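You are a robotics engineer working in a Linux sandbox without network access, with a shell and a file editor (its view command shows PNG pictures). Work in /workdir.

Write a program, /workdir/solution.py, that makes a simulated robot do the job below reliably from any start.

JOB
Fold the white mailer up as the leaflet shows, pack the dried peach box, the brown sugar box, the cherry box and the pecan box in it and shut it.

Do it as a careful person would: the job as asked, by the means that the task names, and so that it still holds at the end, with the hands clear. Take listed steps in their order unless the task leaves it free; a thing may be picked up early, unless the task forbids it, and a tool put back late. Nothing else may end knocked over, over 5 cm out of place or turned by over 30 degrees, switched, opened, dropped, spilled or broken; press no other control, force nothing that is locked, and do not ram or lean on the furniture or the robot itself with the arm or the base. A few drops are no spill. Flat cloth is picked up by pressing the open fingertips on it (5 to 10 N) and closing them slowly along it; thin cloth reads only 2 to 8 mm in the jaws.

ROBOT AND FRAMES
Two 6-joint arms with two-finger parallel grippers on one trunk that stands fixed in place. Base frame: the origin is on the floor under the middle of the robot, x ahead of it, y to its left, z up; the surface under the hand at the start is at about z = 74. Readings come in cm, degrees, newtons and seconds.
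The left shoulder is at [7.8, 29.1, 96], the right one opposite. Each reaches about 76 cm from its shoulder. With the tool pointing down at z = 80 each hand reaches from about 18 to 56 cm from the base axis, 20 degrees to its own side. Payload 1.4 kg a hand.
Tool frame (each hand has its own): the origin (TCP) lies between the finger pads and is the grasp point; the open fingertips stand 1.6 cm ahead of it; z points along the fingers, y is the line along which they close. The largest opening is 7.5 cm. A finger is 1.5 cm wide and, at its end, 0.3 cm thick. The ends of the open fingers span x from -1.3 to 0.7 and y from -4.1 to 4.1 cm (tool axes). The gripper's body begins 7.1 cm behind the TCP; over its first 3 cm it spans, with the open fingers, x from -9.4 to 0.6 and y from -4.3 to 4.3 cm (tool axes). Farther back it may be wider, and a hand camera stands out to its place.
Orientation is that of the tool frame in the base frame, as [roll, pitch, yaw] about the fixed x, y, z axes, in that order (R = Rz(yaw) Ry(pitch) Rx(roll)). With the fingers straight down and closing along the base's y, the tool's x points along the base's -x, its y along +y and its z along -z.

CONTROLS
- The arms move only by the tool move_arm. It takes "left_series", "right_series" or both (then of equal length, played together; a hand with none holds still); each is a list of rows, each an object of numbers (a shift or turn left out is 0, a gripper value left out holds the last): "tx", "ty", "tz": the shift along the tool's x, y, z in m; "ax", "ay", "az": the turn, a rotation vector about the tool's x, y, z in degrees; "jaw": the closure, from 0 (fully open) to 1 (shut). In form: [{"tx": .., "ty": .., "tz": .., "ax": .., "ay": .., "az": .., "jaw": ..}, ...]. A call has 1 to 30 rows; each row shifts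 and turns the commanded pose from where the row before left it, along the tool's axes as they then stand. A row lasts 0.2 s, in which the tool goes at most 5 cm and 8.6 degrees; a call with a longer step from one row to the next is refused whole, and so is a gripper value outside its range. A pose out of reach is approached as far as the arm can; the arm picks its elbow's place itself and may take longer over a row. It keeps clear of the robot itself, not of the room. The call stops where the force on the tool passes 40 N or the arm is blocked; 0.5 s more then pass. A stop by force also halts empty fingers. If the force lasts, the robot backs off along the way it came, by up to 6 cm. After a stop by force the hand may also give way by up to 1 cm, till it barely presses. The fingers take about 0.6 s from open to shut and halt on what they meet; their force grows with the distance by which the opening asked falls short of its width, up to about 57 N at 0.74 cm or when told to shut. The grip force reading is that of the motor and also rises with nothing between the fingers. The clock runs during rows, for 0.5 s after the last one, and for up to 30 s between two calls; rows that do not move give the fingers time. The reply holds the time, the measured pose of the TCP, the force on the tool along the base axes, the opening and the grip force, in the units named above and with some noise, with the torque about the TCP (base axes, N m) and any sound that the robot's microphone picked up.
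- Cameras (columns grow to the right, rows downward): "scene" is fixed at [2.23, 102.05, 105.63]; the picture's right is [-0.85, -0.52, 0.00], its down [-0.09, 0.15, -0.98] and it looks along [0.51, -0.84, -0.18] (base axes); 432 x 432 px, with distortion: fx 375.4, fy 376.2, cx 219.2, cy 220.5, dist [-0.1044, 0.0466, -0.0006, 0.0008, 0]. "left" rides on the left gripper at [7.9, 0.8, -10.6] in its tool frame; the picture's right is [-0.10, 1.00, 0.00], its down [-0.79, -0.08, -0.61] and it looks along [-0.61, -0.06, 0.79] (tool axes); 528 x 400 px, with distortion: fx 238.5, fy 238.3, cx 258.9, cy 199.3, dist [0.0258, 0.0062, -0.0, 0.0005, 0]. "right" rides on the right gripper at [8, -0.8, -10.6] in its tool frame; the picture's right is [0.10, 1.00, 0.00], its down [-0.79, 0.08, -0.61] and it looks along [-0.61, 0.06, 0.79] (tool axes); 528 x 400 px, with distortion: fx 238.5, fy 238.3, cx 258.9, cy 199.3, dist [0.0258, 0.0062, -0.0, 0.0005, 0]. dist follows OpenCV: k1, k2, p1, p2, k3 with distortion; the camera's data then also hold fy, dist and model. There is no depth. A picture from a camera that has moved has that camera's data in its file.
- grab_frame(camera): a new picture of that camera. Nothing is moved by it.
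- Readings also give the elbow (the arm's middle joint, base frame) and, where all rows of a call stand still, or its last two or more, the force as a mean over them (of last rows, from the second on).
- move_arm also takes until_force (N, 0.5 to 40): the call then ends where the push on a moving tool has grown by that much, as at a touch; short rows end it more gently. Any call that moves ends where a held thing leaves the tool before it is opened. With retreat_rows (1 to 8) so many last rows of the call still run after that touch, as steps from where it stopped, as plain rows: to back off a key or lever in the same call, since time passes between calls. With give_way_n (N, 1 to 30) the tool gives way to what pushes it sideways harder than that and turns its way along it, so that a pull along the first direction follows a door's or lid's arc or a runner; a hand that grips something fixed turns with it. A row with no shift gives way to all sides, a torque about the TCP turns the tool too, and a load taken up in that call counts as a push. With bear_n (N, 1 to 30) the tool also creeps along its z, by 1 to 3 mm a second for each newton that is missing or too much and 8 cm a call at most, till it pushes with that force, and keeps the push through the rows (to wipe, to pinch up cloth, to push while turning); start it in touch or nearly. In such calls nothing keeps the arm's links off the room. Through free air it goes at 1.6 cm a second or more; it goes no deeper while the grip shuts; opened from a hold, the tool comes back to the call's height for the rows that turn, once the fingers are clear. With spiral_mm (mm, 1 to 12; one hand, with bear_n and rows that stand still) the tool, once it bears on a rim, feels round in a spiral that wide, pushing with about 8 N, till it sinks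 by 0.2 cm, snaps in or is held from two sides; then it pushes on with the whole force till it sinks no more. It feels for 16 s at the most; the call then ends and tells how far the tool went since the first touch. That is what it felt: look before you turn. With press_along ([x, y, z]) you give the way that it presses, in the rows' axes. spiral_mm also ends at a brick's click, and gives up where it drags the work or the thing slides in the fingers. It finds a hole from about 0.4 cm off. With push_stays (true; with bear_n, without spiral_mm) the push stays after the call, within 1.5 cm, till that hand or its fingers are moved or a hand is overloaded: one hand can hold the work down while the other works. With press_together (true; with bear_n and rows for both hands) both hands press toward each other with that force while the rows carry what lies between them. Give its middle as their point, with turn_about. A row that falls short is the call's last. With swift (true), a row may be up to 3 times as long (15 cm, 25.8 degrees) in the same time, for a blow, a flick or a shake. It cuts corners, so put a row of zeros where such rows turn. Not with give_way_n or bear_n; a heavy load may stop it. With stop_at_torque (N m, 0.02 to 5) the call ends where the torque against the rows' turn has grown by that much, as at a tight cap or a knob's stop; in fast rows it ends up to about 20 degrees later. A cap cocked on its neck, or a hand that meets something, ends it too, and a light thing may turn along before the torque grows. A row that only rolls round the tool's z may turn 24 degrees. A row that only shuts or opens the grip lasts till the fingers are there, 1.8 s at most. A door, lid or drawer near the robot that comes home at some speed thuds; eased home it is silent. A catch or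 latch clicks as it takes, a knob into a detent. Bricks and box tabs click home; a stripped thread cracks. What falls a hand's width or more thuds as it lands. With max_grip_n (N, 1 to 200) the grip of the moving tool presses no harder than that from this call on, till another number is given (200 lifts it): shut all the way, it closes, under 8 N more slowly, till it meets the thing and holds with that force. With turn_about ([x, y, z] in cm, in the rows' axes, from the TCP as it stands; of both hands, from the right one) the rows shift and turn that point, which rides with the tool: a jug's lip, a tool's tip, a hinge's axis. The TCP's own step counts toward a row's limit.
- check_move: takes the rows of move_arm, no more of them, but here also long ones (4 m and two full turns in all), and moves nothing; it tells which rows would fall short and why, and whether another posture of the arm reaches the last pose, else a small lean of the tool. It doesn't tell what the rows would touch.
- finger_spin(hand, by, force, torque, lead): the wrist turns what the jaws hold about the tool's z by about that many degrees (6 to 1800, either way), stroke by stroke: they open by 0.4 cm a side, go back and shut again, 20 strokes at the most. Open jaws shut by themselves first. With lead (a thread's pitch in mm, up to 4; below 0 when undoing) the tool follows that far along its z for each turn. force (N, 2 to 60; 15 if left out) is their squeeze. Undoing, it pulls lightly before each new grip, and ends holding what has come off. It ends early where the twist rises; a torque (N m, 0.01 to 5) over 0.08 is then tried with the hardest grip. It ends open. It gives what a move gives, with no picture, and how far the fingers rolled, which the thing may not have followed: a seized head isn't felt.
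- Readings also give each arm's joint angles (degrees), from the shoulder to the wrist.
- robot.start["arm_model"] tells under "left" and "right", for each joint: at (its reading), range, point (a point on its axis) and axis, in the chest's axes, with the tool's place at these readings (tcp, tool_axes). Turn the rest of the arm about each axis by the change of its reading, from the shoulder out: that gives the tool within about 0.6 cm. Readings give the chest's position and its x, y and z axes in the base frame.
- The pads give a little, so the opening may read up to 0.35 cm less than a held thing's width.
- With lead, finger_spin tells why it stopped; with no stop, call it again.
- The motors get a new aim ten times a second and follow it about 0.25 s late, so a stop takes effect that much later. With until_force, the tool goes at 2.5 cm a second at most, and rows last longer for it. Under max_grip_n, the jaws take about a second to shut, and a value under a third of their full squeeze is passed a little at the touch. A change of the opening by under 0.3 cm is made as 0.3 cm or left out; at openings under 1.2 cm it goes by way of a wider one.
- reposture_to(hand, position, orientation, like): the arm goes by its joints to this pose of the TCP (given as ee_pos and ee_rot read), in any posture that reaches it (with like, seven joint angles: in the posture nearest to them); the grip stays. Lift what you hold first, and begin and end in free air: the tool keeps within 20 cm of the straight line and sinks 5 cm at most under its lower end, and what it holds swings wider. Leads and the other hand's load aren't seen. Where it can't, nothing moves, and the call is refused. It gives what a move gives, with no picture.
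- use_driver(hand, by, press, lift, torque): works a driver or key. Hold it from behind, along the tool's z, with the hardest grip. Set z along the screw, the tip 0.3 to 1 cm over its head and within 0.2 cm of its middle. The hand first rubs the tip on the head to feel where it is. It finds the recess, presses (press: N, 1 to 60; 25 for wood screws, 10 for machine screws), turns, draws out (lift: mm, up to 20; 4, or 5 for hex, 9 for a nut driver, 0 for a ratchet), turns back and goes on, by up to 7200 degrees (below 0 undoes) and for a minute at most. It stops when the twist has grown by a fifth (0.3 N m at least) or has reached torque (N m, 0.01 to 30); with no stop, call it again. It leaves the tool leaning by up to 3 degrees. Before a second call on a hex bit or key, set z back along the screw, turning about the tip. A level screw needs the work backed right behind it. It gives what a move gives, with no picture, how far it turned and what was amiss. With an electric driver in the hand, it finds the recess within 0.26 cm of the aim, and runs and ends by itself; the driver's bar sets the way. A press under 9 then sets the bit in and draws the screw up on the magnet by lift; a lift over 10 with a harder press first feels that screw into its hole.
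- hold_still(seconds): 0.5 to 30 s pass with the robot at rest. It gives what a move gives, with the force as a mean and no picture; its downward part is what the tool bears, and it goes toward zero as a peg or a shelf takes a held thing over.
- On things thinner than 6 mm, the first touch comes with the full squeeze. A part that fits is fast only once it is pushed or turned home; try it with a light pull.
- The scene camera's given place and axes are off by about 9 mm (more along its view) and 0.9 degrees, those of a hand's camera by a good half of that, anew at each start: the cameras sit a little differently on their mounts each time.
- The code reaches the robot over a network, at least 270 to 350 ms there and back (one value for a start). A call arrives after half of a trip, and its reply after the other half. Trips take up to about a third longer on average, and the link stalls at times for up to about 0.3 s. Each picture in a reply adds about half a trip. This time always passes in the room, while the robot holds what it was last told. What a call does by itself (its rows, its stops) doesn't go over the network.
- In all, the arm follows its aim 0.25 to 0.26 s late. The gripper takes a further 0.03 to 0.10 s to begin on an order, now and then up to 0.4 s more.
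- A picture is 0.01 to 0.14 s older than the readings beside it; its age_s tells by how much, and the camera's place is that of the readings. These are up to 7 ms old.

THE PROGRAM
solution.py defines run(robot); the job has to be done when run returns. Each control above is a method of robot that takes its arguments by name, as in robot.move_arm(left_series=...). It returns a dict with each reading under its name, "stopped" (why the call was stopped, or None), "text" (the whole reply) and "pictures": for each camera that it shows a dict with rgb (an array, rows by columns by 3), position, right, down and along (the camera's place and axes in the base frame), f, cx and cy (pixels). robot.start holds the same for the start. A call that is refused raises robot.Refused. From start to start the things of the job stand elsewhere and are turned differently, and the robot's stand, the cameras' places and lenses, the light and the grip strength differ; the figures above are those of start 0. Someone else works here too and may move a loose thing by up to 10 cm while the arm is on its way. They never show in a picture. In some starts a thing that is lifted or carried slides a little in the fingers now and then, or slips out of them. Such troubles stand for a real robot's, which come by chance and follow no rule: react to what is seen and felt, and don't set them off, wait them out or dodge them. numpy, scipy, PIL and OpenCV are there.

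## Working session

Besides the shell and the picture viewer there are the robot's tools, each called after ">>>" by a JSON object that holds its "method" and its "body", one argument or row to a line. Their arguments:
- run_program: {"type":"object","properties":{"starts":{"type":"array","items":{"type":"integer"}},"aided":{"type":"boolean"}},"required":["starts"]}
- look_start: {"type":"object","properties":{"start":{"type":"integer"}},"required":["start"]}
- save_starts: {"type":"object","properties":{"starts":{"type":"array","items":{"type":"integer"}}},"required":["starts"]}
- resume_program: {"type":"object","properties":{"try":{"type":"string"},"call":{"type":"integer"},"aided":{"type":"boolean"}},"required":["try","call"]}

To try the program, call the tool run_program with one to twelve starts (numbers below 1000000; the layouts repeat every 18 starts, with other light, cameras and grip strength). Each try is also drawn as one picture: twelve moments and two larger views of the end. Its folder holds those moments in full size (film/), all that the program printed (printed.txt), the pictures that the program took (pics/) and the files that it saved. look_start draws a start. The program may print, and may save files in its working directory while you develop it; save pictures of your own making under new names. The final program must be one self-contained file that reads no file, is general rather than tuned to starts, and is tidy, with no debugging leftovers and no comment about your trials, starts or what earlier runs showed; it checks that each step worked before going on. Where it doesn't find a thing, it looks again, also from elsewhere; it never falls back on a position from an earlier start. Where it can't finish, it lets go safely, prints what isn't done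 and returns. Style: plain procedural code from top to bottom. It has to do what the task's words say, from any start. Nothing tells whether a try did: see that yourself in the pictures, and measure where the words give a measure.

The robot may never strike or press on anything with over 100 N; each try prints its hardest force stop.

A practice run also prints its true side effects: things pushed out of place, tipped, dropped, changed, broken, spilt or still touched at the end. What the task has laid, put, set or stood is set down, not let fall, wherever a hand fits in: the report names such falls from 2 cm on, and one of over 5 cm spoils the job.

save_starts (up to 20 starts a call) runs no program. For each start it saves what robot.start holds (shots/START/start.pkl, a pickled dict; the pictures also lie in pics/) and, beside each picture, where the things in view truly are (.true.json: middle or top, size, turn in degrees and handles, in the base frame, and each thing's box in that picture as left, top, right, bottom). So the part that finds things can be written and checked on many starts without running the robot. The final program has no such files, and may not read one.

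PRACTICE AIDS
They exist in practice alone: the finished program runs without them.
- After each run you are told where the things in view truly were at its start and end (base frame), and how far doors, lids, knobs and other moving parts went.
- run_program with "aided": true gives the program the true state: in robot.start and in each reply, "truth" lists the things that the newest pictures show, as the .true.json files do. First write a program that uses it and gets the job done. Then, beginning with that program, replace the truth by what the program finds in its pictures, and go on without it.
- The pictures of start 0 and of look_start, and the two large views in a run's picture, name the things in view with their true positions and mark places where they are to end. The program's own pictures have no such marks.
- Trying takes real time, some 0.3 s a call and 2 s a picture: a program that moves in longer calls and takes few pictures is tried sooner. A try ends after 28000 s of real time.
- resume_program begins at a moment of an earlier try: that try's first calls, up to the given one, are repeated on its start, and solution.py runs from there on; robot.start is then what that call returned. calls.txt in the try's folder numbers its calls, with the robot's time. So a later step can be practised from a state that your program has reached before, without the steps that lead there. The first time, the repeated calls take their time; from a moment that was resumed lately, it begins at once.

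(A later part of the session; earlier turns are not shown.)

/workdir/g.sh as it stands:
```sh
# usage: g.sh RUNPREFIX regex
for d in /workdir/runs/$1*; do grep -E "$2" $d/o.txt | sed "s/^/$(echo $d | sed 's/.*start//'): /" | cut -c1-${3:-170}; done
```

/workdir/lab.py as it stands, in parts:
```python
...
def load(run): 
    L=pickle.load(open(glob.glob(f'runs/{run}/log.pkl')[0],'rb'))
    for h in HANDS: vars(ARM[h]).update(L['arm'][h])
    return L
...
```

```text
start 45: the program ran to its end; ended at 1351 s after 961 calls; force stops 0; side effects: none; picture: runs/100_start45/film.png
truly, at the start (base frame, cm): white mailer middle [32.7, -8.9, 74.1], turned -96.0 degrees; dried peach box middle [49.9, 15.7, 75.2], turned -158.0 degrees; white mailer inside top [33.1, -9.0, 74.3], turned -96.0 degrees; brown sugar box middle [58.2, -31.2, 75.2], turned -18.0 degrees; cherry box middle [38.1, 25.1, 75.0], turned 136.0 degrees; pecan box middle [53.8, -42.3, 75.0], turned -35.0 degrees; white mailer left wall top middle [34.5, 8.5, 74.1], turned to 0.0 degrees (shut 90.0, open 0.0); white mailer left inner wall middle [35.0, 12.4, 74.1], turned to 0.0 degrees (shut 90.0, open 0.0); white mailer left outer wall middle [34.1, 4.5, 74.1], turned to 0.0 degrees (shut 90.0, open 0.0); white mailer left front ear middle [24.4, 4.3, 74.1], turned to -0.0 degrees (shut 90.0, open 0.0); white mailer left back ear middle [43.6, 2.3, 74.1], turned to 0.0 degrees (shut 90.0, open 0.0); white mailer right outer wall middle [31.3, -22.3, 74.1], turned to -0.0 degrees (shut 90.0, open 0.0); white mailer right front ear middle [21.8, -20.1, 74.1], turned to -0.0 degrees (shut 90.0, open 0.0); white mailer right wall top middle [30.9, -26.3, 74.1], turned to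 0.0 degrees (shut 90.0, open 0.0); white mailer front wall middle [23.0, -7.9, 74.1], turned to 0.0 degrees (shut 90.0, open 0.0); white mailer right inner wall middle [30.5, -30.2, 74.1], turned to 0.0 degrees (shut 90.0, open 0.0)
truly, at the end (base frame, cm): white mailer middle [41.0, -0.1, 74.1], turned -84.0 degrees; dried peach box middle [40.8, 3.9, 75.5], turned -177.0 degrees; brown sugar box middle [41.3, -3.1, 75.5], turned 3.0 degrees; cherry box middle [40.8, 4.0, 77.7], turned -177.0 degrees; pecan box middle [41.0, -2.8, 77.7], turned 2.0 degrees; white mailer left lid wing middle [49.9, 12.1, 86.1], turned to 21.4 degrees (shut 90.0, open 0.0); white mailer right lid wing middle [52.8, -10.4, 85.4], turned to 1.1 degrees (shut 90.0, open 0.0); white mailer right wall top middle [42.0, -9.5, 81.4], turned to 93.0 degrees (shut 90.0, open 0.0); white mailer left wall top middle [40.1, 9.4, 81.4], turned to 92.4 degrees (shut 90.0, open 0.0); white mailer right outer wall middle [42.0, -9.9, 77.8], turned to 89.6 degrees (shut 90.0, open 0.0); white mailer right inner wall middle [41.9, -9.1, 77.8], turned to 86.4 degrees (shut 90.0, open 0.0); white mailer right front ear middle [38.6, -9.9, 77.7], turned to 89.6 degrees (shut 90.0, open 0.0); white mailer right back ear middle [45.4, -9.2, 77.7], turned to 89.6 degrees (shut 90.0, open 0.0); white mailer left outer wall middle [40.1, 9.7, 77.8], turned to 89.6 degrees (shut 90.0, open 0.0); white mailer left inner wall middle [40.1, 9.0, 77.8], turned to 87.0 degrees (shut 90.0, open 0.0); white mailer left back ear middle [43.5, 9.7, 77.7], turned to 89.7 degrees (shut 90.0, open 0.0)
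truly, parts that move: white mailer left wall top turns from 90 (shut) to 0 (open) degrees: 0 at the start, 0 to 95.9 on the way, 92.4 at the end; white mailer left inner wall turns from 90 (shut) to 0 (open) degrees: 0 at the start, 0 to 110.5 on the way, 87 at the end; white mailer left outer wall turns from 90 (shut) to 0 (open) degrees: 0 at the start, 0 to 90.6 on the way, 89.6 at the end; white mailer left front ear turns from 90 (shut) to 0 (open) degrees: -0 at the start, -76.3 to 163.4 on the way, 89.6 at the end; white mailer left back ear turns from 90 (shut) to 0 (open) degrees: 0 at the start, -78.9 to 163.4 on the way, 89.7 at the end; white mailer right outer wall turns from 90 (shut) to 0 (open) degrees: -0 at the start, -1 to 90.6 on the way, 89.6 at the end; white mailer right front ear turns from 90 (shut) to 0 (open) degrees: -0 at the start, -74.7 to 164.7 on the way, 89.6 at the end; white mailer right wall top turns from 90 (shut) to 0 (open) degrees: 0 at the start, 0 to 99.4 on the way, 93 at the end
While trying to set the cherry box aside: the cherry box is not where it was
While trying to slide the mailer: the pictures show that it has not worked
While trying to slide the mailer: the pictures show that it has not worked
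While trying to slide the mailer: the pictures show that it has not worked
While trying to slide the mailer: the pictures show that it has not worked
While trying to slide the mailer: the pictures show that it has not worked
Stopped: failed to slide the mailer. Not done: shut the mailer.

start 46: the program ran to its end; ended at 1323 s after 901 calls; force stops 0; side effects: none; picture: runs/100_start46/film.png
truly, at the start (base frame, cm): white mailer middle [31.8, 10.4, 74.1], turned -90.0 degrees; dried peach box middle [43.3, 41.5, 75.2], turned -77.0 degrees; white mailer inside top [32.2, 10.4, 74.3], turned -90.0 degrees; brown sugar box middle [41.1, -27.2, 75.2], turned 154.0 degrees; cherry box middle [52.4, 31.4, 75.0], turned 131.0 degrees; pecan box middle [45.3, -17.7, 75.0], turned -161.0 degrees; white mailer right wall top middle [31.8, -7.1, 74.1], turned to 0.0 degrees (shut 90.0, open 0.0); white mailer right inner wall middle [31.9, -11.0, 74.1], turned to 0.0 degrees (shut 90.0, open 0.0); white mailer right outer wall middle [31.8, -3.1, 74.1], turned to -0.0 degrees (shut 90.0, open 0.0); white mailer right front ear middle [22.2, -1.9, 74.1], turned to -0.0 degrees (shut 90.0, open 0.0); white mailer right back ear middle [41.5, -1.9, 74.1], turned to 0.0 degrees (shut 90.0, open 0.0); white mailer front wall middle [22.0, 10.3, 74.1], turned to 0.0 degrees (shut 90.0, open 0.0); white mailer back wall middle [41.6, 10.4, 74.1], turned to -0.0 degrees (shut 90.0, open 0.0); white mailer left inner wall middle [31.7, 31.8, 74.1], turned to 0.0 degrees (shut 90.0, open 0.0); white mailer right lid wing middle [51.3, -1.0, 74.1], turned to 0.0 degrees (shut 90.0, open 0.0); white mailer left wall top middle [31.7, 27.9, 74.1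], turned to 0.0 degrees (shut 90.0, open 0.0)
truly, at the end (base frame, cm): white mailer middle [40.7, 0.0, 74.1], turned -92.0 degrees; dried peach box middle [41.9, 3.3, 75.5], turned 177.0 degrees; brown sugar box middle [41.2, -3.5, 75.5], turned 178.0 degrees; cherry box middle [40.8, 3.5, 77.7], turned 178.0 degrees; pecan box middle [40.9, -3.5, 77.7], turned 178.0 degrees; white mailer left lid wing middle [51.2, 10.9, 86.0], turned to 21.3 degrees (shut 90.0, open 0.0); white mailer right lid wing middle [51.2, -11.8, 85.3], turned to 1.2 degrees (shut 90.0, open 0.0); white mailer left wall top middle [40.9, 9.5, 81.4], turned to 92.9 degrees (shut 90.0, open 0.0); white mailer right wall top middle [40.4, -9.5, 81.4], turned to 93.4 degrees (shut 90.0, open 0.0); white mailer left outer wall middle [41.0, 9.8, 77.8], turned to 89.6 degrees (shut 90.0, open 0.0); white mailer left inner wall middle [40.9, 9.1, 77.8], turned to 86.6 degrees (shut 90.0, open 0.0); white mailer right outer wall middle [40.4, -9.9, 77.8], turned to 89.6 degrees (shut 90.0, open 0.0); white mailer right inner wall middle [40.4, -9.2, 77.8], turned to 86.0 degrees (shut 90.0, open 0.0); white mailer left back ear middle [44.4, 9.4, 77.7], turned to 89.6 degrees (shut 90.0, open 0.0); white mailer left front ear middle [37.5, 9.6, 77.7], turned to 89.6 degrees (shut 90.0, open 0.0); white mailer right front ear middle [37.0, -9.4, 77.7], turned to 89.6 degrees (shut 90.0, open 0.0)
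truly, parts that move: white mailer right wall top turns from 90 (shut) to 0 (open) degrees: 0 at the start, 0 to 99.9 on the way, 93.4 at the end; white mailer right inner wall turns from 90 (shut) to 0 (open) degrees: 0 at the start, -0.1 to 112.4 on the way, 86 at the end; white mailer right outer wall turns from 90 (shut) to 0 (open) degrees: -0 at the start, -0.4 to 90.4 on the way, 89.6 at the end; white mailer right front ear turns from 90 (shut) to 0 (open) degrees: -0 at the start, -76 to 165.4 on the way, 89.6 at the end; white mailer right back ear turns from 90 (shut) to 0 (open) degrees: 0 at the start, -78.9 to 155.9 on the way, 89.6 at the end; white mailer front wall turns from 90 (shut) to 0 (open) degrees: 0 at the start, 0 to 161.1 on the way, 89.5 at the end; white mailer back wall turns from 90 (shut) to 0 (open) degrees: -0 at the start, -0 to 162 on the way, 89.2 at the end; white mailer left inner wall turns from 90 (shut) to 0 (open) degrees: 0 at the start, 0 to 106.8 on the way, 86.6 at the end
While trying to slide the mailer: the pictures show that it has not worked
While trying to slide the mailer: the pictures show that it has not worked
While trying to slide the mailer: the pictures show that it has not worked
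While trying to slide the mailer: the pictures show that it has not worked
While trying to slide the mailer: the pictures show that it has not worked
Stopped: failed to slide the mailer. Not done: shut the mailer.

start 47: the program ran to its end; ended at 1256 s after 886 calls; force stops 0; side effects: none; picture: runs/100_start47/film.png
truly, at the start (base frame, cm): white mailer middle [37.9, -6.5, 74.1], turned -96.0 degrees; dried peach box middle [35.8, 30.9, 75.2], turned 167.0 degrees; white mailer inside top [38.3, -6.5, 74.3], turned -96.0 degrees; brown sugar box middle [53.1, -36.9, 75.2], turned -61.0 degrees; cherry box middle [50.0, 30.1, 75.0], turned -112.0 degrees; pecan box middle [53.4, -27.7, 75.0], turned -7.0 degrees; white mailer right outer wall middle [36.6, -19.9, 74.1], turned to -0.0 degrees (shut 90.0, open 0.0); white mailer right wall top middle [36.2, -23.9, 74.1], turned to 0.0 degrees (shut 90.0, open 0.0); white mailer right front ear middle [27.1, -17.8, 74.1], turned to -0.0 degrees (shut 90.0, open 0.0); white mailer right inner wall middle [35.8, -27.8, 74.1], turned to 0.0 degrees (shut 90.0, open 0.0); white mailer right back ear middle [46.3, -19.6, 74.1], turned to 0.0 degrees (shut 90.0, open 0.0); white mailer left front ear middle [29.4, 6.6, 74.1], turned to -0.0 degrees (shut 90.0, open 0.0); white mailer front wall middle [28.1, -5.5, 74.1], turned to 0.0 degrees (shut 90.0, open 0.0); white mailer back wall middle [47.6, -7.5, 74.1], turned to -0.0 degrees (shut 90.0, open 0.0); white mailer left outer wall middle [39.2, 6.9, 74.1], turned to 0.0 degrees (shut 90.0, open 0.0); white mailer left wall top middle [39.6, 10.9, 74.1], turned to 0.0 degrees (shut 90.0, open 0.0)
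truly, at the end (base frame, cm): white mailer middle [41.1, -0.1, 74.1], turned -90.0 degrees; dried peach box middle [41.2, 3.5, 75.5], turned 180.0 degrees; brown sugar box middle [41.7, -3.5, 75.5], turned 0.0 degrees; cherry box middle [41.4, 3.6, 77.7], turned 180.0 degrees; pecan box middle [41.2, -3.6, 77.7], turned 0.0 degrees; white mailer left lid wing middle [51.4, 11.1, 86.1], turned to 22.7 degrees (shut 90.0, open 0.0); white mailer right lid wing middle [51.9, -11.6, 85.3], turned to 1.2 degrees (shut 90.0, open 0.0); white mailer right wall top middle [41.1, -9.6, 81.4], turned to 93.0 degrees (shut 90.0, open 0.0); white mailer left wall top middle [41.2, 9.4, 81.4], turned to 93.3 degrees (shut 90.0, open 0.0); white mailer right outer wall middle [41.1, -9.9, 77.8], turned to 89.6 degrees (shut 90.0, open 0.0); white mailer left outer wall middle [41.2, 9.8, 77.8], turned to 89.6 degrees (shut 90.0, open 0.0); white mailer right inner wall middle [41.1, -9.2, 77.8], turned to 86.4 degrees (shut 90.0, open 0.0); white mailer left inner wall middle [41.2, 9.0, 77.8], turned to 86.2 degrees (shut 90.0, open 0.0); white mailer right back ear middle [44.5, -9.6, 77.7], turned to 89.6 degrees (shut 90.0, open 0.0); white mailer right front ear middle [37.7, -9.6, 77.7], turned to 89.6 degrees (shut 90.0, open 0.0); white mailer left back ear middle [44.6, 9.4, 77.7], turned to 89.6 degrees (shut 90.0, open 0.0)
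truly, parts that move: white mailer right outer wall turns from 90 (shut) to 0 (open) degrees: -0 at the start, -0.8 to 90.4 on the way, 89.6 at the end; white mailer right wall top turns from 90 (shut) to 0 (open) degrees: 0 at the start, 0 to 99.7 on the way, 93 at the end; white mailer right front ear turns from 90 (shut) to 0 (open) degrees: -0 at the start, -76.4 to 165.7 on the way, 89.6 at the end; white mailer right inner wall turns from 90 (shut) to 0 (open) degrees: 0 at the start, 0 to 108.7 on the way, 86.4 at the end; white mailer right back ear turns from 90 (shut) to 0 (open) degrees: 0 at the start, -78.9 to 155.1 on the way, 89.6 at the end; white mailer left front ear turns from 90 (shut) to 0 (open) degrees: -0 at the start, -76.4 to 162.5 on the way, 89.6 at the end; white mailer front wall turns from 90 (shut) to 0 (open) degrees: 0 at the start, 0 to 160.9 on the way, 89.9 at the end; white mailer back wall turns from 90 (shut) to 0 (open) degrees: -0 at the start, -0 to 161.9 on the way, 89.2 at the end
While trying to slide the mailer: the pictures show that it has not worked
While trying to slide the mailer: the pictures show that it has not worked
While trying to slide the mailer: the pictures show that it has not worked
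While trying to slide the mailer: the pictures show that it has not worked
While trying to slide the mailer: the pictures show that it has not worked
Stopped: failed to slide the mailer. Not done: shut the mailer.

start 48: the program ran to its end; ended at 1319 s after 928 calls; force stops 0; side effects: none; picture: runs/100_start48/film.png
truly, at the start (base frame, cm): white mailer middle [28.5, -0.4, 74.1], turned -83.0 degrees; dried peach box middle [40.9, 26.1, 75.2], turned -95.0 degrees; white mailer inside top [28.9, -0.3, 74.3], turned -83.0 degrees; brown sugar box middle [57.8, -30.4, 75.2], turned 121.0 degrees; cherry box middle [48.6, 24.5, 75.0], turned -95.0 degrees; pecan box middle [48.3, -19.5, 75.0], turned 106.0 degrees; white mailer left back ear middle [36.6, 12.9, 74.1], turned to 0.0 degrees (shut 90.0, open 0.0); white mailer left wall top middle [26.4, 17.0, 74.1], turned to 0.0 degrees (shut 90.0, open 0.0); white mailer left outer wall middle [26.9, 13.0, 74.1], turned to 0.0 degrees (shut 90.0, open 0.0); white mailer left lid wing middle [46.5, 13.3, 74.1], turned to 0.0 degrees (shut 90.0, open 0.0); white mailer left inner wall middle [26.0, 20.9, 74.1], turned to 0.0 degrees (shut 90.0, open 0.0); white mailer back wall middle [38.2, 0.8, 74.1], turned to -0.0 degrees (shut 90.0, open 0.0); white mailer lid middle [47.8, 1.9, 74.1], turned to -0.0 degrees (shut 90.0, open 0.0); white mailer left front ear middle [17.4, 10.7, 74.1], turned to -0.0 degrees (shut 90.0, open 0.0); white mailer front wall middle [18.8, -1.5, 74.1], turned to 0.0 degrees (shut 90.0, open 0.0); white mailer tuck flap middle [57.0, 3.0, 74.1], turned to -0.0 degrees (shut 90.0, open 0.0)
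truly, at the end (base frame, cm): white mailer middle [40.3, 0.2, 74.1], turned -91.0 degrees; dried peach box middle [40.5, 3.9, 75.5], turned -1.0 degrees; brown sugar box middle [40.9, -3.1, 75.5], turned 178.0 degrees; cherry box middle [40.5, 3.7, 77.7], turned 179.0 degrees; pecan box middle [40.5, -3.1, 77.7], turned -1.0 degrees; white mailer left lid wing middle [50.7, 11.3, 86.1], turned to 23.4 degrees (shut 90.0, open 0.0); white mailer right lid wing middle [51.0, -11.4, 85.3], turned to 1.2 degrees (shut 90.0, open 0.0); white mailer right wall top middle [40.2, -9.3, 81.4], turned to 93.3 degrees (shut 90.0, open 0.0); white mailer left wall top middle [40.5, 9.8, 81.4], turned to 92.9 degrees (shut 90.0, open 0.0); white mailer right outer wall middle [40.2, -9.6, 77.8], turned to 89.6 degrees (shut 90.0, open 0.0); white mailer left outer wall middle [40.5, 10.1, 77.8], turned to 89.6 degrees (shut 90.0, open 0.0); white mailer right inner wall middle [40.2, -8.9, 77.8], turned to 86.1 degrees (shut 90.0, open 0.0); white mailer left inner wall middle [40.4, 9.4, 77.8], turned to 86.5 degrees (shut 90.0, open 0.0); white mailer right front ear middle [36.8, -9.2, 77.7], turned to 89.6 degrees (shut 90.0, open 0.0); white mailer right back ear middle [43.6, -9.3, 77.7], turned to 89.6 degrees (shut 90.0, open 0.0); white mailer left back ear middle [43.9, 9.7, 77.7], turned to 89.6 degrees (shut 90.0, open 0.0)
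truly, parts that move: white mailer left back ear turns from 90 (shut) to 0 (open) degrees: 0 at the start, -78.9 to 164.1 on the way, 89.6 at the end; white mailer left wall top turns from 90 (shut) to 0 (open) degrees: 0 at the start, 0 to 99.1 on the way, 92.9 at the end; white mailer left outer wall turns from 90 (shut) to 0 (open) degrees: 0 at the start, 0 to 90.5 on the way, 89.6 at the end; white mailer left lid wing turns from 90 (shut) to 0 (open) degrees: 0 at the start, 0 to 50.4 on the way, 23.4 at the end; white mailer left inner wall turns from 90 (shut) to 0 (open) degrees: 0 at the start, 0 to 108.6 on the way, 86.5 at the end; white mailer back wall turns from 90 (shut) to 0 (open) degrees: -0 at the start, -0 to 162.1 on the way, 89.6 at the end; white mailer lid turns from 90 (shut) to 0 (open) degrees: -0 at the start, -91.8 to 9.9 on the way, -50.5 at the end; white mailer left front ear turns from 90 (shut) to 0 (open) degrees: -0 at the start, -76.7 to 164.1 on the way, 89.6 at the end
While trying to slide the mailer: the pictures show that it has not worked
While trying to slide the mailer: the pictures show that it has not worked
While trying to slide the mailer: the pictures show that it has not worked
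While trying to slide the mailer: the pictures show that it has not worked
While trying to slide the mailer: the pictures show that it has not worked
Stopped: failed to slide the mailer. Not done: shut the mailer.

start 49: the program ran to its end; ended at 1262 s after 901 calls; force stops 0; side effects: none; picture: runs/100_start49/film.png
truly, at the start (base frame, cm): white mailer middle [36.2, 9.8, 74.1], turned -94.0 degrees; dried peach box middle [45.8, 40.7, 75.2], turned 174.0 degrees; white mailer inside top [36.6, 9.8, 74.3], turned -94.0 degrees; brown sugar box middle [47.0, -27.4, 75.2], turned 78.0 degrees; cherry box middle [55.0, 30.2, 75.0], turned -30.0 degrees; pecan box middle [68.8, -14.5, 75.0], turned 10.0 degrees; white mailer left inner wall middle [37.6, 31.2, 74.1], turned to 0.0 degrees (shut 90.0, open 0.0); screw band middle [32.7, 88.1, 74.8], turned -90.0 degrees; white mailer left wall top middle [37.4, 27.3, 74.1], turned to 0.0 degrees (shut 90.0, open 0.0); screw band middle [41.5, 88.1, 74.8], turned -90.0 degrees; white mailer left front ear middle [27.4, 22.7, 74.1], turned to -0.0 degrees (shut 90.0, open 0.0); white mailer left outer wall middle [37.1, 23.3, 74.1], turned to 0.0 degrees (shut 90.0, open 0.0); white mailer right inner wall middle [34.7, -11.5, 74.1], turned to 0.0 degrees (shut 90.0, open 0.0); jam jar middle [50.4, 88.0, 77.3], turned -95.0 degrees; white mailer right wall top middle [35.0, -7.6, 74.1], turned to 0.0 degrees (shut 90.0, open 0.0)
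truly, at the end (base frame, cm): white mailer middle [39.9, 0.0, 74.1], turned -89.0 degrees; dried peach box middle [40.3, 3.8, 75.5], turned -179.0 degrees; brown sugar box middle [40.3, -3.4, 75.5], turned 2.0 degrees; cherry box middle [39.9, 3.6, 77.7], turned 1.0 degrees; pecan box middle [39.9, -3.1, 77.7], turned 0.0 degrees; white mailer left lid wing middle [50.0, 11.4, 86.0], turned to 20.8 degrees (shut 90.0, open 0.0); white mailer right lid wing middle [50.8, -11.3, 85.3], turned to 1.2 degrees (shut 90.0, open 0.0); white mailer left wall top middle [39.8, 9.5, 81.4], turned to 92.9 degrees (shut 90.0, open 0.0); white mailer right wall top middle [40.0, -9.5, 81.4], turned to 92.9 degrees (shut 90.0, open 0.0); white mailer left outer wall middle [39.8, 9.8, 77.8], turned to 89.6 degrees (shut 90.0, open 0.0); white mailer left inner wall middle [39.8, 9.1, 77.8], turned to 86.5 degrees (shut 90.0, open 0.0); white mailer right outer wall middle [40.0, -9.9, 77.8], turned to 89.6 degrees (shut 90.0, open 0.0); white mailer right inner wall middle [40.0, -9.2, 77.8], turned to 86.6 degrees (shut 90.0, open 0.0); white mailer left back ear middle [43.2, 9.5, 77.7], turned to 89.6 degrees (shut 90.0, open 0.0); white mailer left front ear middle [36.4, 9.5, 77.7], turned to 89.6 degrees (shut 90.0, open 0.0); white mailer right back ear middle [43.4, -9.5, 77.7], turned to 89.5 degrees (shut 90.0, open 0.0)
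truly, parts that move: white mailer left inner wall turns from 90 (shut) to 0 (open) degrees: 0 at the start, 0 to 111.2 on the way, 86.5 at the end; white mailer left wall top turns from 90 (shut) to 0 (open) degrees: 0 at the start, 0 to 98.7 on the way, 92.9 at the end; white mailer left front ear turns from 90 (shut) to 0 (open) degrees: -0 at the start, -76.8 to 162.9 on the way, 89.6 at the end; white mailer left outer wall turns from 90 (shut) to 0 (open) degrees: 0 at the start, 0 to 90.8 on the way, 89.6 at the end; white mailer right inner wall turns from 90 (shut) to 0 (open) degrees: 0 at the start, 0 to 111.7 on the way, 86.6 at the end; white mailer right wall top turns from 90 (shut) to 0 (open) degrees: 0 at the start, 0 to 99.7 on the way, 92.9 at the end; white mailer left back ear turns from 90 (shut) to 0 (open) degrees: 0 at the start, -78.9 to 163.4 on the way, 89.6 at the end; white mailer front wall turns from 90 (shut) to 0 (open) degrees: 0 at the start, 0 to 161 on the way, 89.8 at the end
While trying to slide the mailer: the pictures show that it has not worked
While trying to slide the mailer: the pictures show that it has not worked
While trying to slide the mailer: the pictures show that it has not worked
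While trying to slide the mailer: the pictures show that it has not worked
While trying to slide the mailer: the pictures show that it has not worked
Stopped: failed to slide the mailer. Not done: shut the mailer.

start 50: the program ran to its end; ended at 1256 s after 845 calls; force stops 0; side effects: none; picture: runs/100_start50/film.png
truly, at the start (base frame, cm): white mailer middle [26.9, 5.1, 74.1], turned -94.0 degrees; dried peach box middle [36.8, 40.5, 75.2], turned 111.0 degrees; white mailer inside top [27.3, 5.1, 74.3], turned -94.0 degrees; brown sugar box middle [49.3, -42.6, 75.2], turned 169.0 degrees; cherry box middle [48.5, 40.4, 75.0], turned 4.0 degrees; pecan box middle [48.1, -20.8, 75.0], turned -94.0 degrees; white mailer left outer wall middle [27.9, 18.6, 74.1], turned to 0.0 degrees (shut 90.0, open 0.0); white mailer left back ear middle [37.5, 16.7, 74.1], turned to 0.0 degrees (shut 90.0, open 0.0); white mailer left wall top middle [28.2, 22.6, 74.1], turned to 0.0 degrees (shut 90.0, open 0.0); white mailer back wall middle [36.7, 4.4, 74.1], turned to -0.0 degrees (shut 90.0, open 0.0); white mailer left front ear middle [18.2, 18.1, 74.1], turned to -0.0 degrees (shut 90.0, open 0.0); white mailer left inner wall middle [28.5, 26.5, 74.1], turned to 0.0 degrees (shut 90.0, open 0.0); white mailer front wall middle [17.2, 5.9, 74.1], turned to 0.0 degrees (shut 90.0, open 0.0); white mailer left lid wing middle [47.2, 15.1, 74.1], turned to 0.0 degrees (shut 90.0, open 0.0); white mailer lid middle [46.3, 3.7, 74.1], turned to -0.0 degrees (shut 90.0, open 0.0); white mailer right back ear middle [35.7, -7.8, 74.1], turned to 0.0 degrees (shut 90.0, open 0.0)
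truly, at the end (base frame, cm): white mailer middle [40.8, -0.7, 74.1], turned -92.0 degrees; dried peach box middle [41.7, 3.0, 75.5], turned -4.0 degrees; brown sugar box middle [41.5, -4.3, 75.5], turned 177.0 degrees; cherry box middle [40.8, 2.6, 77.7], turned -2.0 degrees; pecan box middle [41.1, -4.2, 77.7], turned 177.0 degrees; white mailer left lid wing middle [51.4, 10.3, 86.1], turned to 22.6 degrees (shut 90.0, open 0.0); white mailer right lid wing middle [51.3, -12.4, 85.3], turned to 1.3 degrees (shut 90.0, open 0.0); white mailer right wall top middle [40.5, -10.2, 81.4], turned to 92.9 degrees (shut 90.0, open 0.0); white mailer left wall top middle [41.1, 8.9, 81.4], turned to 93.5 degrees (shut 90.0, open 0.0); white mailer right outer wall middle [40.5, -10.5, 77.8], turned to 89.6 degrees (shut 90.0, open 0.0); white mailer left outer wall middle [41.1, 9.2, 77.8], turned to 89.6 degrees (shut 90.0, open 0.0); white mailer right inner wall middle [40.5, -9.8, 77.8], turned to 86.5 degrees (shut 90.0, open 0.0); white mailer left inner wall middle [41.1, 8.5, 77.8], turned to 86.0 degrees (shut 90.0, open 0.0); white mailer right front ear middle [37.1, -10.1, 77.7], turned to 89.6 degrees (shut 90.0, open 0.0); white mailer right back ear middle [43.9, -10.3, 77.7], turned to 89.6 degrees (shut 90.0, open 0.0); white mailer left front ear middle [37.7, 9.0, 77.7], turned to 89.6 degrees (shut 90.0, open 0.0)
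truly, parts that move: white mailer left outer wall turns from 90 (shut) to 0 (open) degrees: 0 at the start, 0 to 90.6 on the way, 89.6 at the end; white mailer left back ear turns from 90 (shut) to 0 (open) degrees: 0 at the start, -78.9 to 164.5 on the way, 89.7 at the end; white mailer left wall top turns from 90 (shut) to 0 (open) degrees: 0 at the start, 0 to 94.7 on the way, 93.5 at the end; white mailer back wall turns from 90 (shut) to 0 (open) degrees: -0 at the start, -0 to 161.9 on the way, 89.5 at the end; white mailer left front ear turns from 90 (shut) to 0 (open) degrees: -0 at the start, -77.4 to 165.7 on the way, 89.6 at the end; white mailer left inner wall turns from 90 (shut) to 0 (open) degrees: 0 at the start, 0 to 106 on the way, 86 at the end; white mailer front wall turns from 90 (shut) to 0 (open) degrees: 0 at the start, 0 to 161.2 on the way, 89.6 at the end; white mailer left lid wing turns from 90 (shut) to 0 (open) degrees: 0 at the start, 0 to 49.5 on the way, 22.6 at the end
While trying to slide the mailer: the pictures show that it has not worked
While trying to slide the mailer: the pictures show that it has not worked
While trying to slide the mailer: the pictures show that it has not worked
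While trying to slide the mailer: the pictures show that it has not worked
While trying to slide the mailer: the pictures show that it has not worked
Stopped: failed to slide the mailer. Not done: shut the mailer.

start 51: the program ran to its end; ended at 1372 s after 963 calls; force stops 0; side effects: none; picture: runs/100_start51/film.png
truly, at the start (base frame, cm): white mailer middle [27.2, 4.2, 74.1], turned -75.0 degrees; dried peach box middle [43.4, 36.2, 75.2], turned 34.0 degrees; white mailer inside top [27.6, 4.3, 74.3], turned -75.0 degrees; brown sugar box middle [64.0, -14.3, 75.2], turned 101.0 degrees; cherry box middle [53.9, 28.2, 75.0], turned 144.0 degrees; pecan box middle [45.7, -24.2, 75.0], turned -177.0 degrees; white mailer right outer wall middle [30.8, -8.8, 74.1], turned to -0.0 degrees (shut 90.0, open 0.0); white mailer right front ear middle [21.2, -10.2, 74.1], turned to -0.0 degrees (shut 90.0, open 0.0); white mailer right wall top middle [31.9, -12.6, 74.1], turned to 0.0 degrees (shut 90.0, open 0.0); white mailer right inner wall middle [32.9, -16.4, 74.1], turned to 0.0 degrees (shut 90.0, open 0.0); white mailer left back ear middle [33.3, 18.6, 74.1], turned to 0.0 degrees (shut 90.0, open 0.0); white mailer front wall middle [17.8, 1.6, 74.1], turned to 0.0 degrees (shut 90.0, open 0.0); white mailer left outer wall middle [23.6, 17.2, 74.1], turned to 0.0 degrees (shut 90.0, open 0.0); white mailer right back ear middle [39.8, -5.0, 74.1], turned to 0.0 degrees (shut 90.0, open 0.0); white mailer left wall top middle [22.6, 21.1, 74.1], turned to 0.0 degrees (shut 90.0, open 0.0); white mailer back wall middle [36.7, 6.8, 74.1], turned to -0.0 degrees (shut 90.0, open 0.0)
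truly, at the end (base frame, cm): white mailer middle [41.2, 0.5, 74.1], turned -94.0 degrees; dried peach box middle [41.4, 3.9, 75.5], turned -2.0 degrees; brown sugar box middle [41.9, -3.4, 75.5], turned -3.0 degrees; cherry box middle [41.0, 3.8, 77.7], turned 179.0 degrees; pecan box middle [41.6, -3.4, 77.7], turned 178.0 degrees; white mailer left lid wing middle [52.0, 11.0, 86.2], turned to 22.6 degrees (shut 90.0, open 0.0); white mailer right lid wing middle [51.1, -11.6, 85.4], turned to 1.2 degrees (shut 90.0, open 0.0); white mailer left wall top middle [41.9, 10.0, 81.4], turned to 92.8 degrees (shut 90.0, open 0.0); white mailer right wall top middle [40.5, -9.0, 81.4], turned to 92.6 degrees (shut 90.0, open 0.0); white mailer left outer wall middle [41.9, 10.4, 77.8], turned to 89.6 degrees (shut 90.0, open 0.0); white mailer left inner wall middle [41.8, 9.7, 77.8], turned to 86.6 degrees (shut 90.0, open 0.0); white mailer right outer wall middle [40.5, -9.3, 77.8], turned to 89.6 degrees (shut 90.0, open 0.0); white mailer left front ear middle [38.5, 10.3, 77.7], turned to 89.6 degrees (shut 90.0, open 0.0); white mailer right inner wall middle [40.6, -8.6, 77.8], turned to 86.9 degrees (shut 90.0, open 0.0); white mailer left back ear middle [45.2, 9.8, 77.7], turned to 89.6 degrees (shut 90.0, open 0.0); white mailer right front ear middle [37.1, -8.7, 77.7], turned to 89.6 degrees (shut 90.0, open 0.0)
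truly, parts that move: white mailer right outer wall turns from 90 (shut) to 0 (open) degrees: -0 at the start, -0.4 to 90.4 on the way, 89.6 at the end; white mailer right front ear turns from 90 (shut) to 0 (open) degrees: -0 at the start, -76 to 166 on the way, 89.6 at the end; white mailer right wall top turns from 90 (shut) to 0 (open) degrees: 0 at the start, 0 to 99.7 on the way, 92.6 at the end; white mailer right inner wall turns from 90 (shut) to 0 (open) degrees: 0 at the start, -1.3 to 108.4 on the way, 86.9 at the end; white mailer left back ear turns from 90 (shut) to 0 (open) degrees: 0 at the start, -78.9 to 162.2 on the way, 89.6 at the end; white mailer front wall turns from 90 (shut) to 0 (open) degrees: 0 at the start, 0 to 160.7 on the way, 89.6 at the end; white mailer left outer wall turns from 90 (shut) to 0 (open) degrees: 0 at the start, 0 to 90.8 on the way, 89.6 at the end; white mailer right back ear turns from 90 (shut) to 0 (open) degrees: 0 at the start, -78.9 to 155.8 on the way, 89.6 at the end
While trying to set the cherry box aside: the cherry box is not in the hand
While trying to slide the mailer: the pictures show that it has not worked
While trying to slide the mailer: the pictures show that it has not worked
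While trying to slide the mailer: the pictures show that it has not worked
While trying to slide the mailer: the pictures show that it has not worked
While trying to slide the mailer: the pictures show that it has not worked
Stopped: failed to slide the mailer. Not done: shut the mailer.
```

```bash
cd /workdir; grep -nE "walls|slid|slide" runs/100_start40/o.txt | head -12 | cut -c1-220; sh g.sh 100 " slid" | awk 'NR%5==1' | cut -c1-200; grep -n "shift_mailer" -A22 old/src_092/j_lid.py | head -60
```

```text
45:499 == seat_walls 
62:663 walls l(0.2 10.5 3.6) e(0.2 0.1 0.4) F(0 -6 -1) w7.51 r(0.1 10.4 2.9) e(0.1 -0.1 -0.2) F(-0 -4 1) w7.45 
63:665 slid l(0.0 10.5 3.4) e(0.0 0.0 0.3) F(1 -7 -2) w7.51 r(-0.2 10.4 2.8) e(-0.1 -0.1 -0.3) F(-0 -4 0) w7.45 
64:677 == slide_mailer [look F-4 lbe+16 rfe+16] 
67:707 walls l(0.2 10.4 3.5) e(0.2 -0.0 0.4) F(-0 -5 -0) w7.48 r(0.1 10.5 3.4) e(0.1 0.0 0.2) F(-0 -5 -0) w7.51 
68:709 slid l(0.1 10.4 3.4) e(0.0 -0.1 0.3) F(-0 -5 -0) w7.48 r(-0.0 10.4 3.2) e(-0.0 -0.1 0.0) F(-0 -5 -0) w7.51 
69:721 == slide_mailer [look lbe+12 rfe+16] 
72:751 walls l(-0.1 10.5 3.3) e(-0.1 0.0 0.2) F(0 -5 0) w7.51 r(0.4 10.4 3.4) e(0.4 -0.0 0.2) F(-0 -5 0) w7.51 
73:753 slid l(0.0 10.4 3.2) e(0.0 -0.0 0.1) F(-0 -5 -0) w7.51 r(-0.0 10.4 3.1) e(-0.0 -0.1 0.0) F(-1 -3 1) w7.51 
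74:765 == slide_mailer [look lbe+12] 
77:795 walls l(0.2 10.4 3.4) e(0.1 -0.1 0.3) F(-0 -4 1) w7.45 r(0.0 10.6 3.4) e(0.0 0.1 0.3) F(0 -6 -0) w7.51 
78:797 slid l(-0.1 10.4 3.4) e(-0.1 -0.1 0.3) F(-0 -5 -0) w7.45 r(-0.0 10.4 3.1) e(-0.0 -0.0 0.0) F(-0 -5 0) w7.51 
40: 665 slid l(0.0 10.5 3.4) e(0.0 0.0 0.3) F(1 -7 -2) w7.51 r(-0.2 10.4 2.8) e(-0.1 -0.1 -0.3) F(-0 -4 0) w7.45 
40: 765 == slide_mailer [look lbe+12] 
40: 879 UNFINISHED failed to slide the mailer 
41: 745 slid l(-0.1 10.4 3.2) e(-0.1 -0.0 0.1) F(-0 -5 -0) w7.49 r(0.0 10.3 3.3) e(0.0 -0.1 0.2) F(0 -5 -0) w7.49 
41: 845 == slide_mailer [look lbe+12 rfe+16 rbe+12] 
42: 725 == slide_mailer [look rfe+11 rbe+18] 
42: 845 slid l(-0.3 9.6 3.9) e(-0.3 -0.7 0.7) F(-0 -1 1) w7.49 r(-0.2 9.8 3.7) e(-0.2 -0.7 0.5) F(0 -1 2) w7.49 
43: 709 slid l(0.0 10.4 3.2) e(0.0 -0.0 0.0) F(-0 -5 -0) w7.5 r(-0.1 10.4 3.2) e(-0.1 -0.0 0.1) F(-0 -5 -0) w7.46 
43: 809 == slide_mailer [look lfe+15 rfe+17] 
44: 673 == slide_mailer 
44: 793 slid l(-0.1 10.4 3.2) e(-0.1 -0.1 0.1) F(-0 -4 1) w7.5 r(-0.2 10.4 3.0) e(-0.2 -0.0 -0.1) F(0 -5 0) w7.46 
45: 731 slid M(41.0 0.7 0.0 2.9) l(-0.3 9.6 3.7) e(-0.3 -0.8 0.6) F(1 0 3) w7.48 r(0.0 9.3 4.4) e(0.0 -1.1 1.2) F(-0 1 1) w7.5 
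45: 831 == slide_mailer 
45: 945 UNFINISHED failed to slide the mailer 
46: 759 slid l(0.0 10.5 3.2) e(0.0 0.0 0.0) F(-0 -6 -1) w7.5 r(-0.0 10.5 3.2) e(-0.0 0.0 0.0) F(-0 -5 -0) w7.45 
46: 859 == slide_mailer [look lfe+13 lbe+12] 
47: 712 == slide_mailer [look lbe+18] 
47: 832 slid l(-0.0 10.4 3.2) e(-0.0 -0.0 0.0) F(0 -5 -1) w7.51 r(-0.1 10.5 3.2) e(-0.1 0.1 0.1) F(-0 -5 -0) w7.45 
48: 742 slid l(0.2 10.5 3.2) e(0.2 0.0 0.1) F(-0 -6 -1) w7.49 r(-0.1 10.4 3.1) e(-0.1 -0.0 0.0) F(-0 -5 0) w7.49 
48: 842 == slide_mailer 
49: 683 == slide_mailer [look F-4 lbe+19 rfe+13] 
49: 803 slid l(0.0 10.5 3.2) e(-0.0 0.0 0.1) F(-0 -5 -0) w7.5 r(0.1 10.4 3.3) e(0.1 -0.1 0.2) F(-0 -5 -1) w7.5 
50: 615 slid l(-0.2 10.5 3.2) e(-0.2 0.0 0.1) F(0 -5 1) w7.5 r(0.2 10.5 3.3) e(0.2 0.0 0.1) F(0 -6 -1) w7.48 
50: 715 == slide_mailer [look F-3] 
50: 829 UNFINISHED failed to slide the mailer 
51: 821 slid l(-0.1 9.7 3.6) e(-0.1 -0.7 0.4) F(-0 -0 2) w7.49 r(-0.2 9.6 3.8) e(-0.2 -0.8 0.6) F(-0 -1 1) w7.49 
51: 921 == slide_mailer [look rfe+10] 
20:def shift_mailer():
21-    """Takes the open mailer by both side walls and slides it to where the hands can turn its lid."""
22-    def wall(hand, height, **more):
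23-        return at(hand, [-1, 9.45, height], leaning(5), **more)
24-
25-    move({hand: swing(hand, wall(hand, 13, width=3.5)) for hand in HANDS})
26-    move({hand: [wall(hand, 5.5, pace=1.5), way(width=0, rows=5)] for hand in HANDS}, max_grip_n=GRIP_FORCE)
27-    note('walls', *HANDS)  #D
28-    require(all(.6 < opening(hand) < 1.3 for hand in HANDS), 'the side walls are not in the hands')
29-    assume_place(WING_PLACE)
30-    move({hand: [wall(hand, 5.8, rows=12), wall(hand, 5.5, rows=2)] for hand in HANDS})
31-    for hand in HANDS:
32-        let_go(hand, 3)
33-    look()
34-
35-
36-def wings_are_in():
37-    return MAILER['lid'] > 35 and min(MAILER['left wing'], MAILER['right wing']) > 75
38-
39-
40-def fold_wings():
41-    """Folds both wings square, and brings the lid down by them until they are between the side walls."""
42-    def wing(hand, lid, angle, out=4.2, beside=0.0, deeper=0.0, lift=0.0, **more):
--
46:    achieve('slide the mailer close', is_ready_for_wings, shift_mailer)
47-    lid, place = MAILER['lid'] + MAILER['back'] - 90, mailer_place()
48-    beside = {hand: 3.4 * np.tan(np.radians(38 - MAILER[hand + ' wing'])) for hand in HANDS}
49-    move({hand: swing(hand, at(hand, [2, 22, 18], leaning(5), width=OPEN)) for hand in HANDS})
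50-    move({hand: [wing(hand, lid, 38, 8, beside[hand], 2), wing(hand, lid, 38, 4.2, beside[hand], pace=1),
51-                 way(width=2.5, rows=2), wing(hand, lid, 38, width=0, rows=4), way(rows=2)] for hand in HANDS})
52-    note('grip', *HANDS)  #D
53-    require(all(opening(hand) > .08 for hand in HANDS), "the lid's wings are not in the hands")
54-    # The angles of lid and wings, how far the mailer is slid away and lifted, and the torque.
55-    keys = [(lid, 38, 0, 0, 0), (-30, 90, 2.5, .8, -3), (0, 91, 7, 1, -8), (20, 91, 11, 1, -11), (39, 91, 13, .5, -12)]
56-    for pair in zip(keys, keys[1:]):
57-        plans = {hand: [] for hand in HANDS}
58-        for lid, angle, away, lift, torque in through(pair, 10):
59-            assume_place(place + [away, 0, 0])
60-            for hand in HANDS:
61-                plans[hand].append(wing(hand, lid, angle, lift=lift, push=[.5, 0, .7, 0, torque], rows=1))
62-        move(plans)
63-        pair[1][0] in (0, 39) and note('wings', *HANDS)  #D
64-
65-    let_go('right', 2)
66-    go('right', back_off('right', 4), at('right', [-5, 16, 14], leaning(65)), at('right', [-3, 20, 20], leaning(30)))
67-    go('right', fingertip('right', [0, 16, 27], 0, 35, 1, 5.5), fingertip('right', [1.5, 1, 25], 0, 35, 1, OPEN),
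68-       fingertip('right', on_lid(33, 11.3, 1) + [1, 0, 2], 0, 25, 1, OPEN),
```

View /workdir/runs/100_start40/film.png

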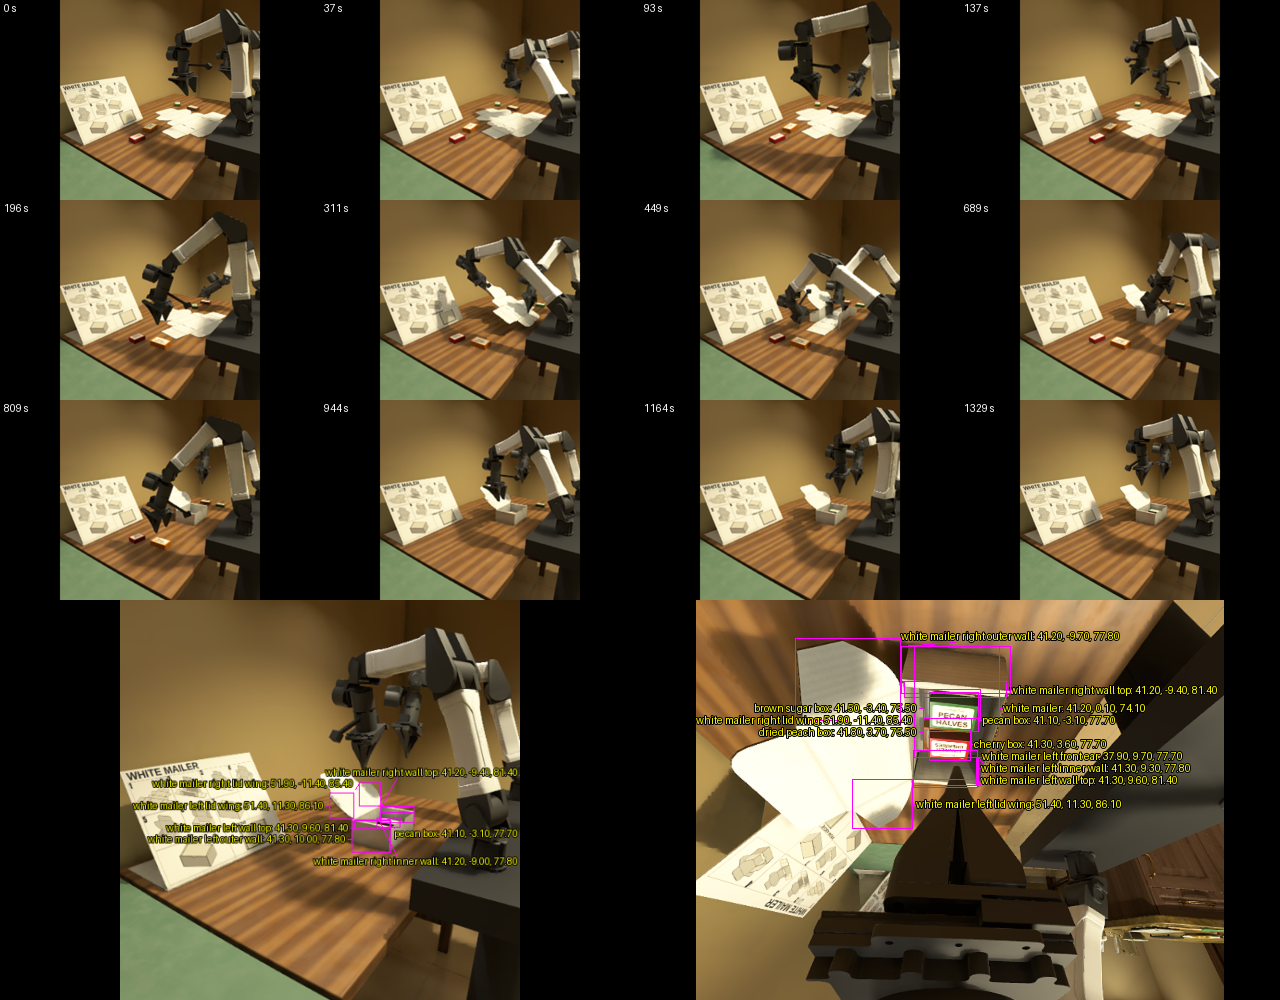

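```bash
cd /workdir; export OMP_NUM_THREADS=1; python3 - <<'E'
import pickle,numpy as np
for s in (40,45):
    L=pickle.load(open(f'runs/100_start{s}/calls.pkl','rb'))['log']
    c=[int(l.split()[0]) for l in open(f'runs/100_start{s}/o.txt') if ' walls l' in l][0]
    for e in L:
        if c-3<=e[0]<=c+14 and e[1]=='move_arm':
            r=e[2];print(e[0],r['t'],r['left_ee_pos'],r['right_ee_pos'],r['left_wrist_force'],[round(e[3].get(k,0),1) for k in 'x y z yaw'.split()], r['stopped'])
E
sh g.sh 100 "TROUBLE|STOP|LEAN|UNFIN" 200 | grep -v "slide\|STOP left" | grep -v "pictures show" | head -30
```

```text
661 1011.0 [41.67, 19.78, 86.33] [40.48, -19.23, 86.61] [0.1, -0.1, 2.1] [41.2, 0.2, 74.1, np.float64(-1.1)] None
663 1014.4 [41.9, 11.27, 78.62] [41.05, -10.76, 78.75] [0.6, 7.0, -3.4] [41.2, 0.3, 74.1, np.float64(-1.1)] None
665 1018.9 [31.43, 11.33, 78.43] [31.12, -10.89, 78.59] [4.4, 4.6, -3.5] [41.2, 0.1, 74.1, np.float64(-0.6)] None
667 1021.1 [32.1, 16.63, 78.15] [31.69, -16.25, 78.41] [-3.6, -2.0, 3.2] [41.2, 0.1, 74.1, np.float64(-0.6)] None
669 1024.0 [31.47, 16.63, 90.81] [31.31, -15.93, 91.05] [-0.1, 1.3, -3.4] [41.2, 0.1, 74.1, np.float64(-0.6)] None
671 1029.6 [25.95, 16.28, 96.95] [26.1, -15.49, 96.62] [-0.4, 0.8, -4.6] [41.2, 0.1, 74.1, np.float64(-0.6)] None
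675 1034.2 [31.3, 14.87, 96.63] [31.38, -14.09, 96.35] [-5.5, 1.7, -3.2] [41.2, 0.1, 74.1, np.float64(-0.6)] None
727 1042.3 [40.67, 21.18, 85.81] [41.47, -17.37, 87.15] [-0.1, -0.2, 2.0] [41.0, 2.1, 74.1, np.float64(0.0)] None
729 1045.7 [41.16, 12.98, 77.69] [41.74, -9.3, 79.09] [0.8, 7.7, -3.5] [41.0, 2.1, 74.1, np.float64(0.0)] None
731 1050.1 [30.13, 10.69, 78.22] [30.69, -9.96, 79.85] [3.7, 1.1, -3.0] [41.0, 0.7, 74.1, np.float64(2.9)] None
733 1052.2 [30.58, 16.52, 77.64] [31.56, -16.04, 78.96] [-3.6, -1.4, 2.6] [41.0, 0.7, 74.1, np.float64(2.9)] None
735 1055.0 [30.19, 16.52, 90.48] [30.97, -15.87, 91.6] [-0.7, -0.2, -3.3] [41.0, 0.7, 74.1, np.float64(2.9)] None
737 1060.6 [25.25, 16.67, 96.91] [25.22, -16.02, 96.65] [-0.5, 0.0, -3.5] [41.0, 0.7, 74.1, np.float64(2.9)] None
741 1065.0 [30.58, 15.06, 96.39] [30.77, -14.49, 96.27] [-5.2, 1.3, -3.0] [41.0, 0.7, 74.1, np.float64(2.9)] None
45: 93 TROUBLE the cherry box is not where it was park:958>pick_up:911>look_at_box:865 
51: 139 TROUBLE the cherry box is not in the hand park:958>pick_up:916>carry:926 
```

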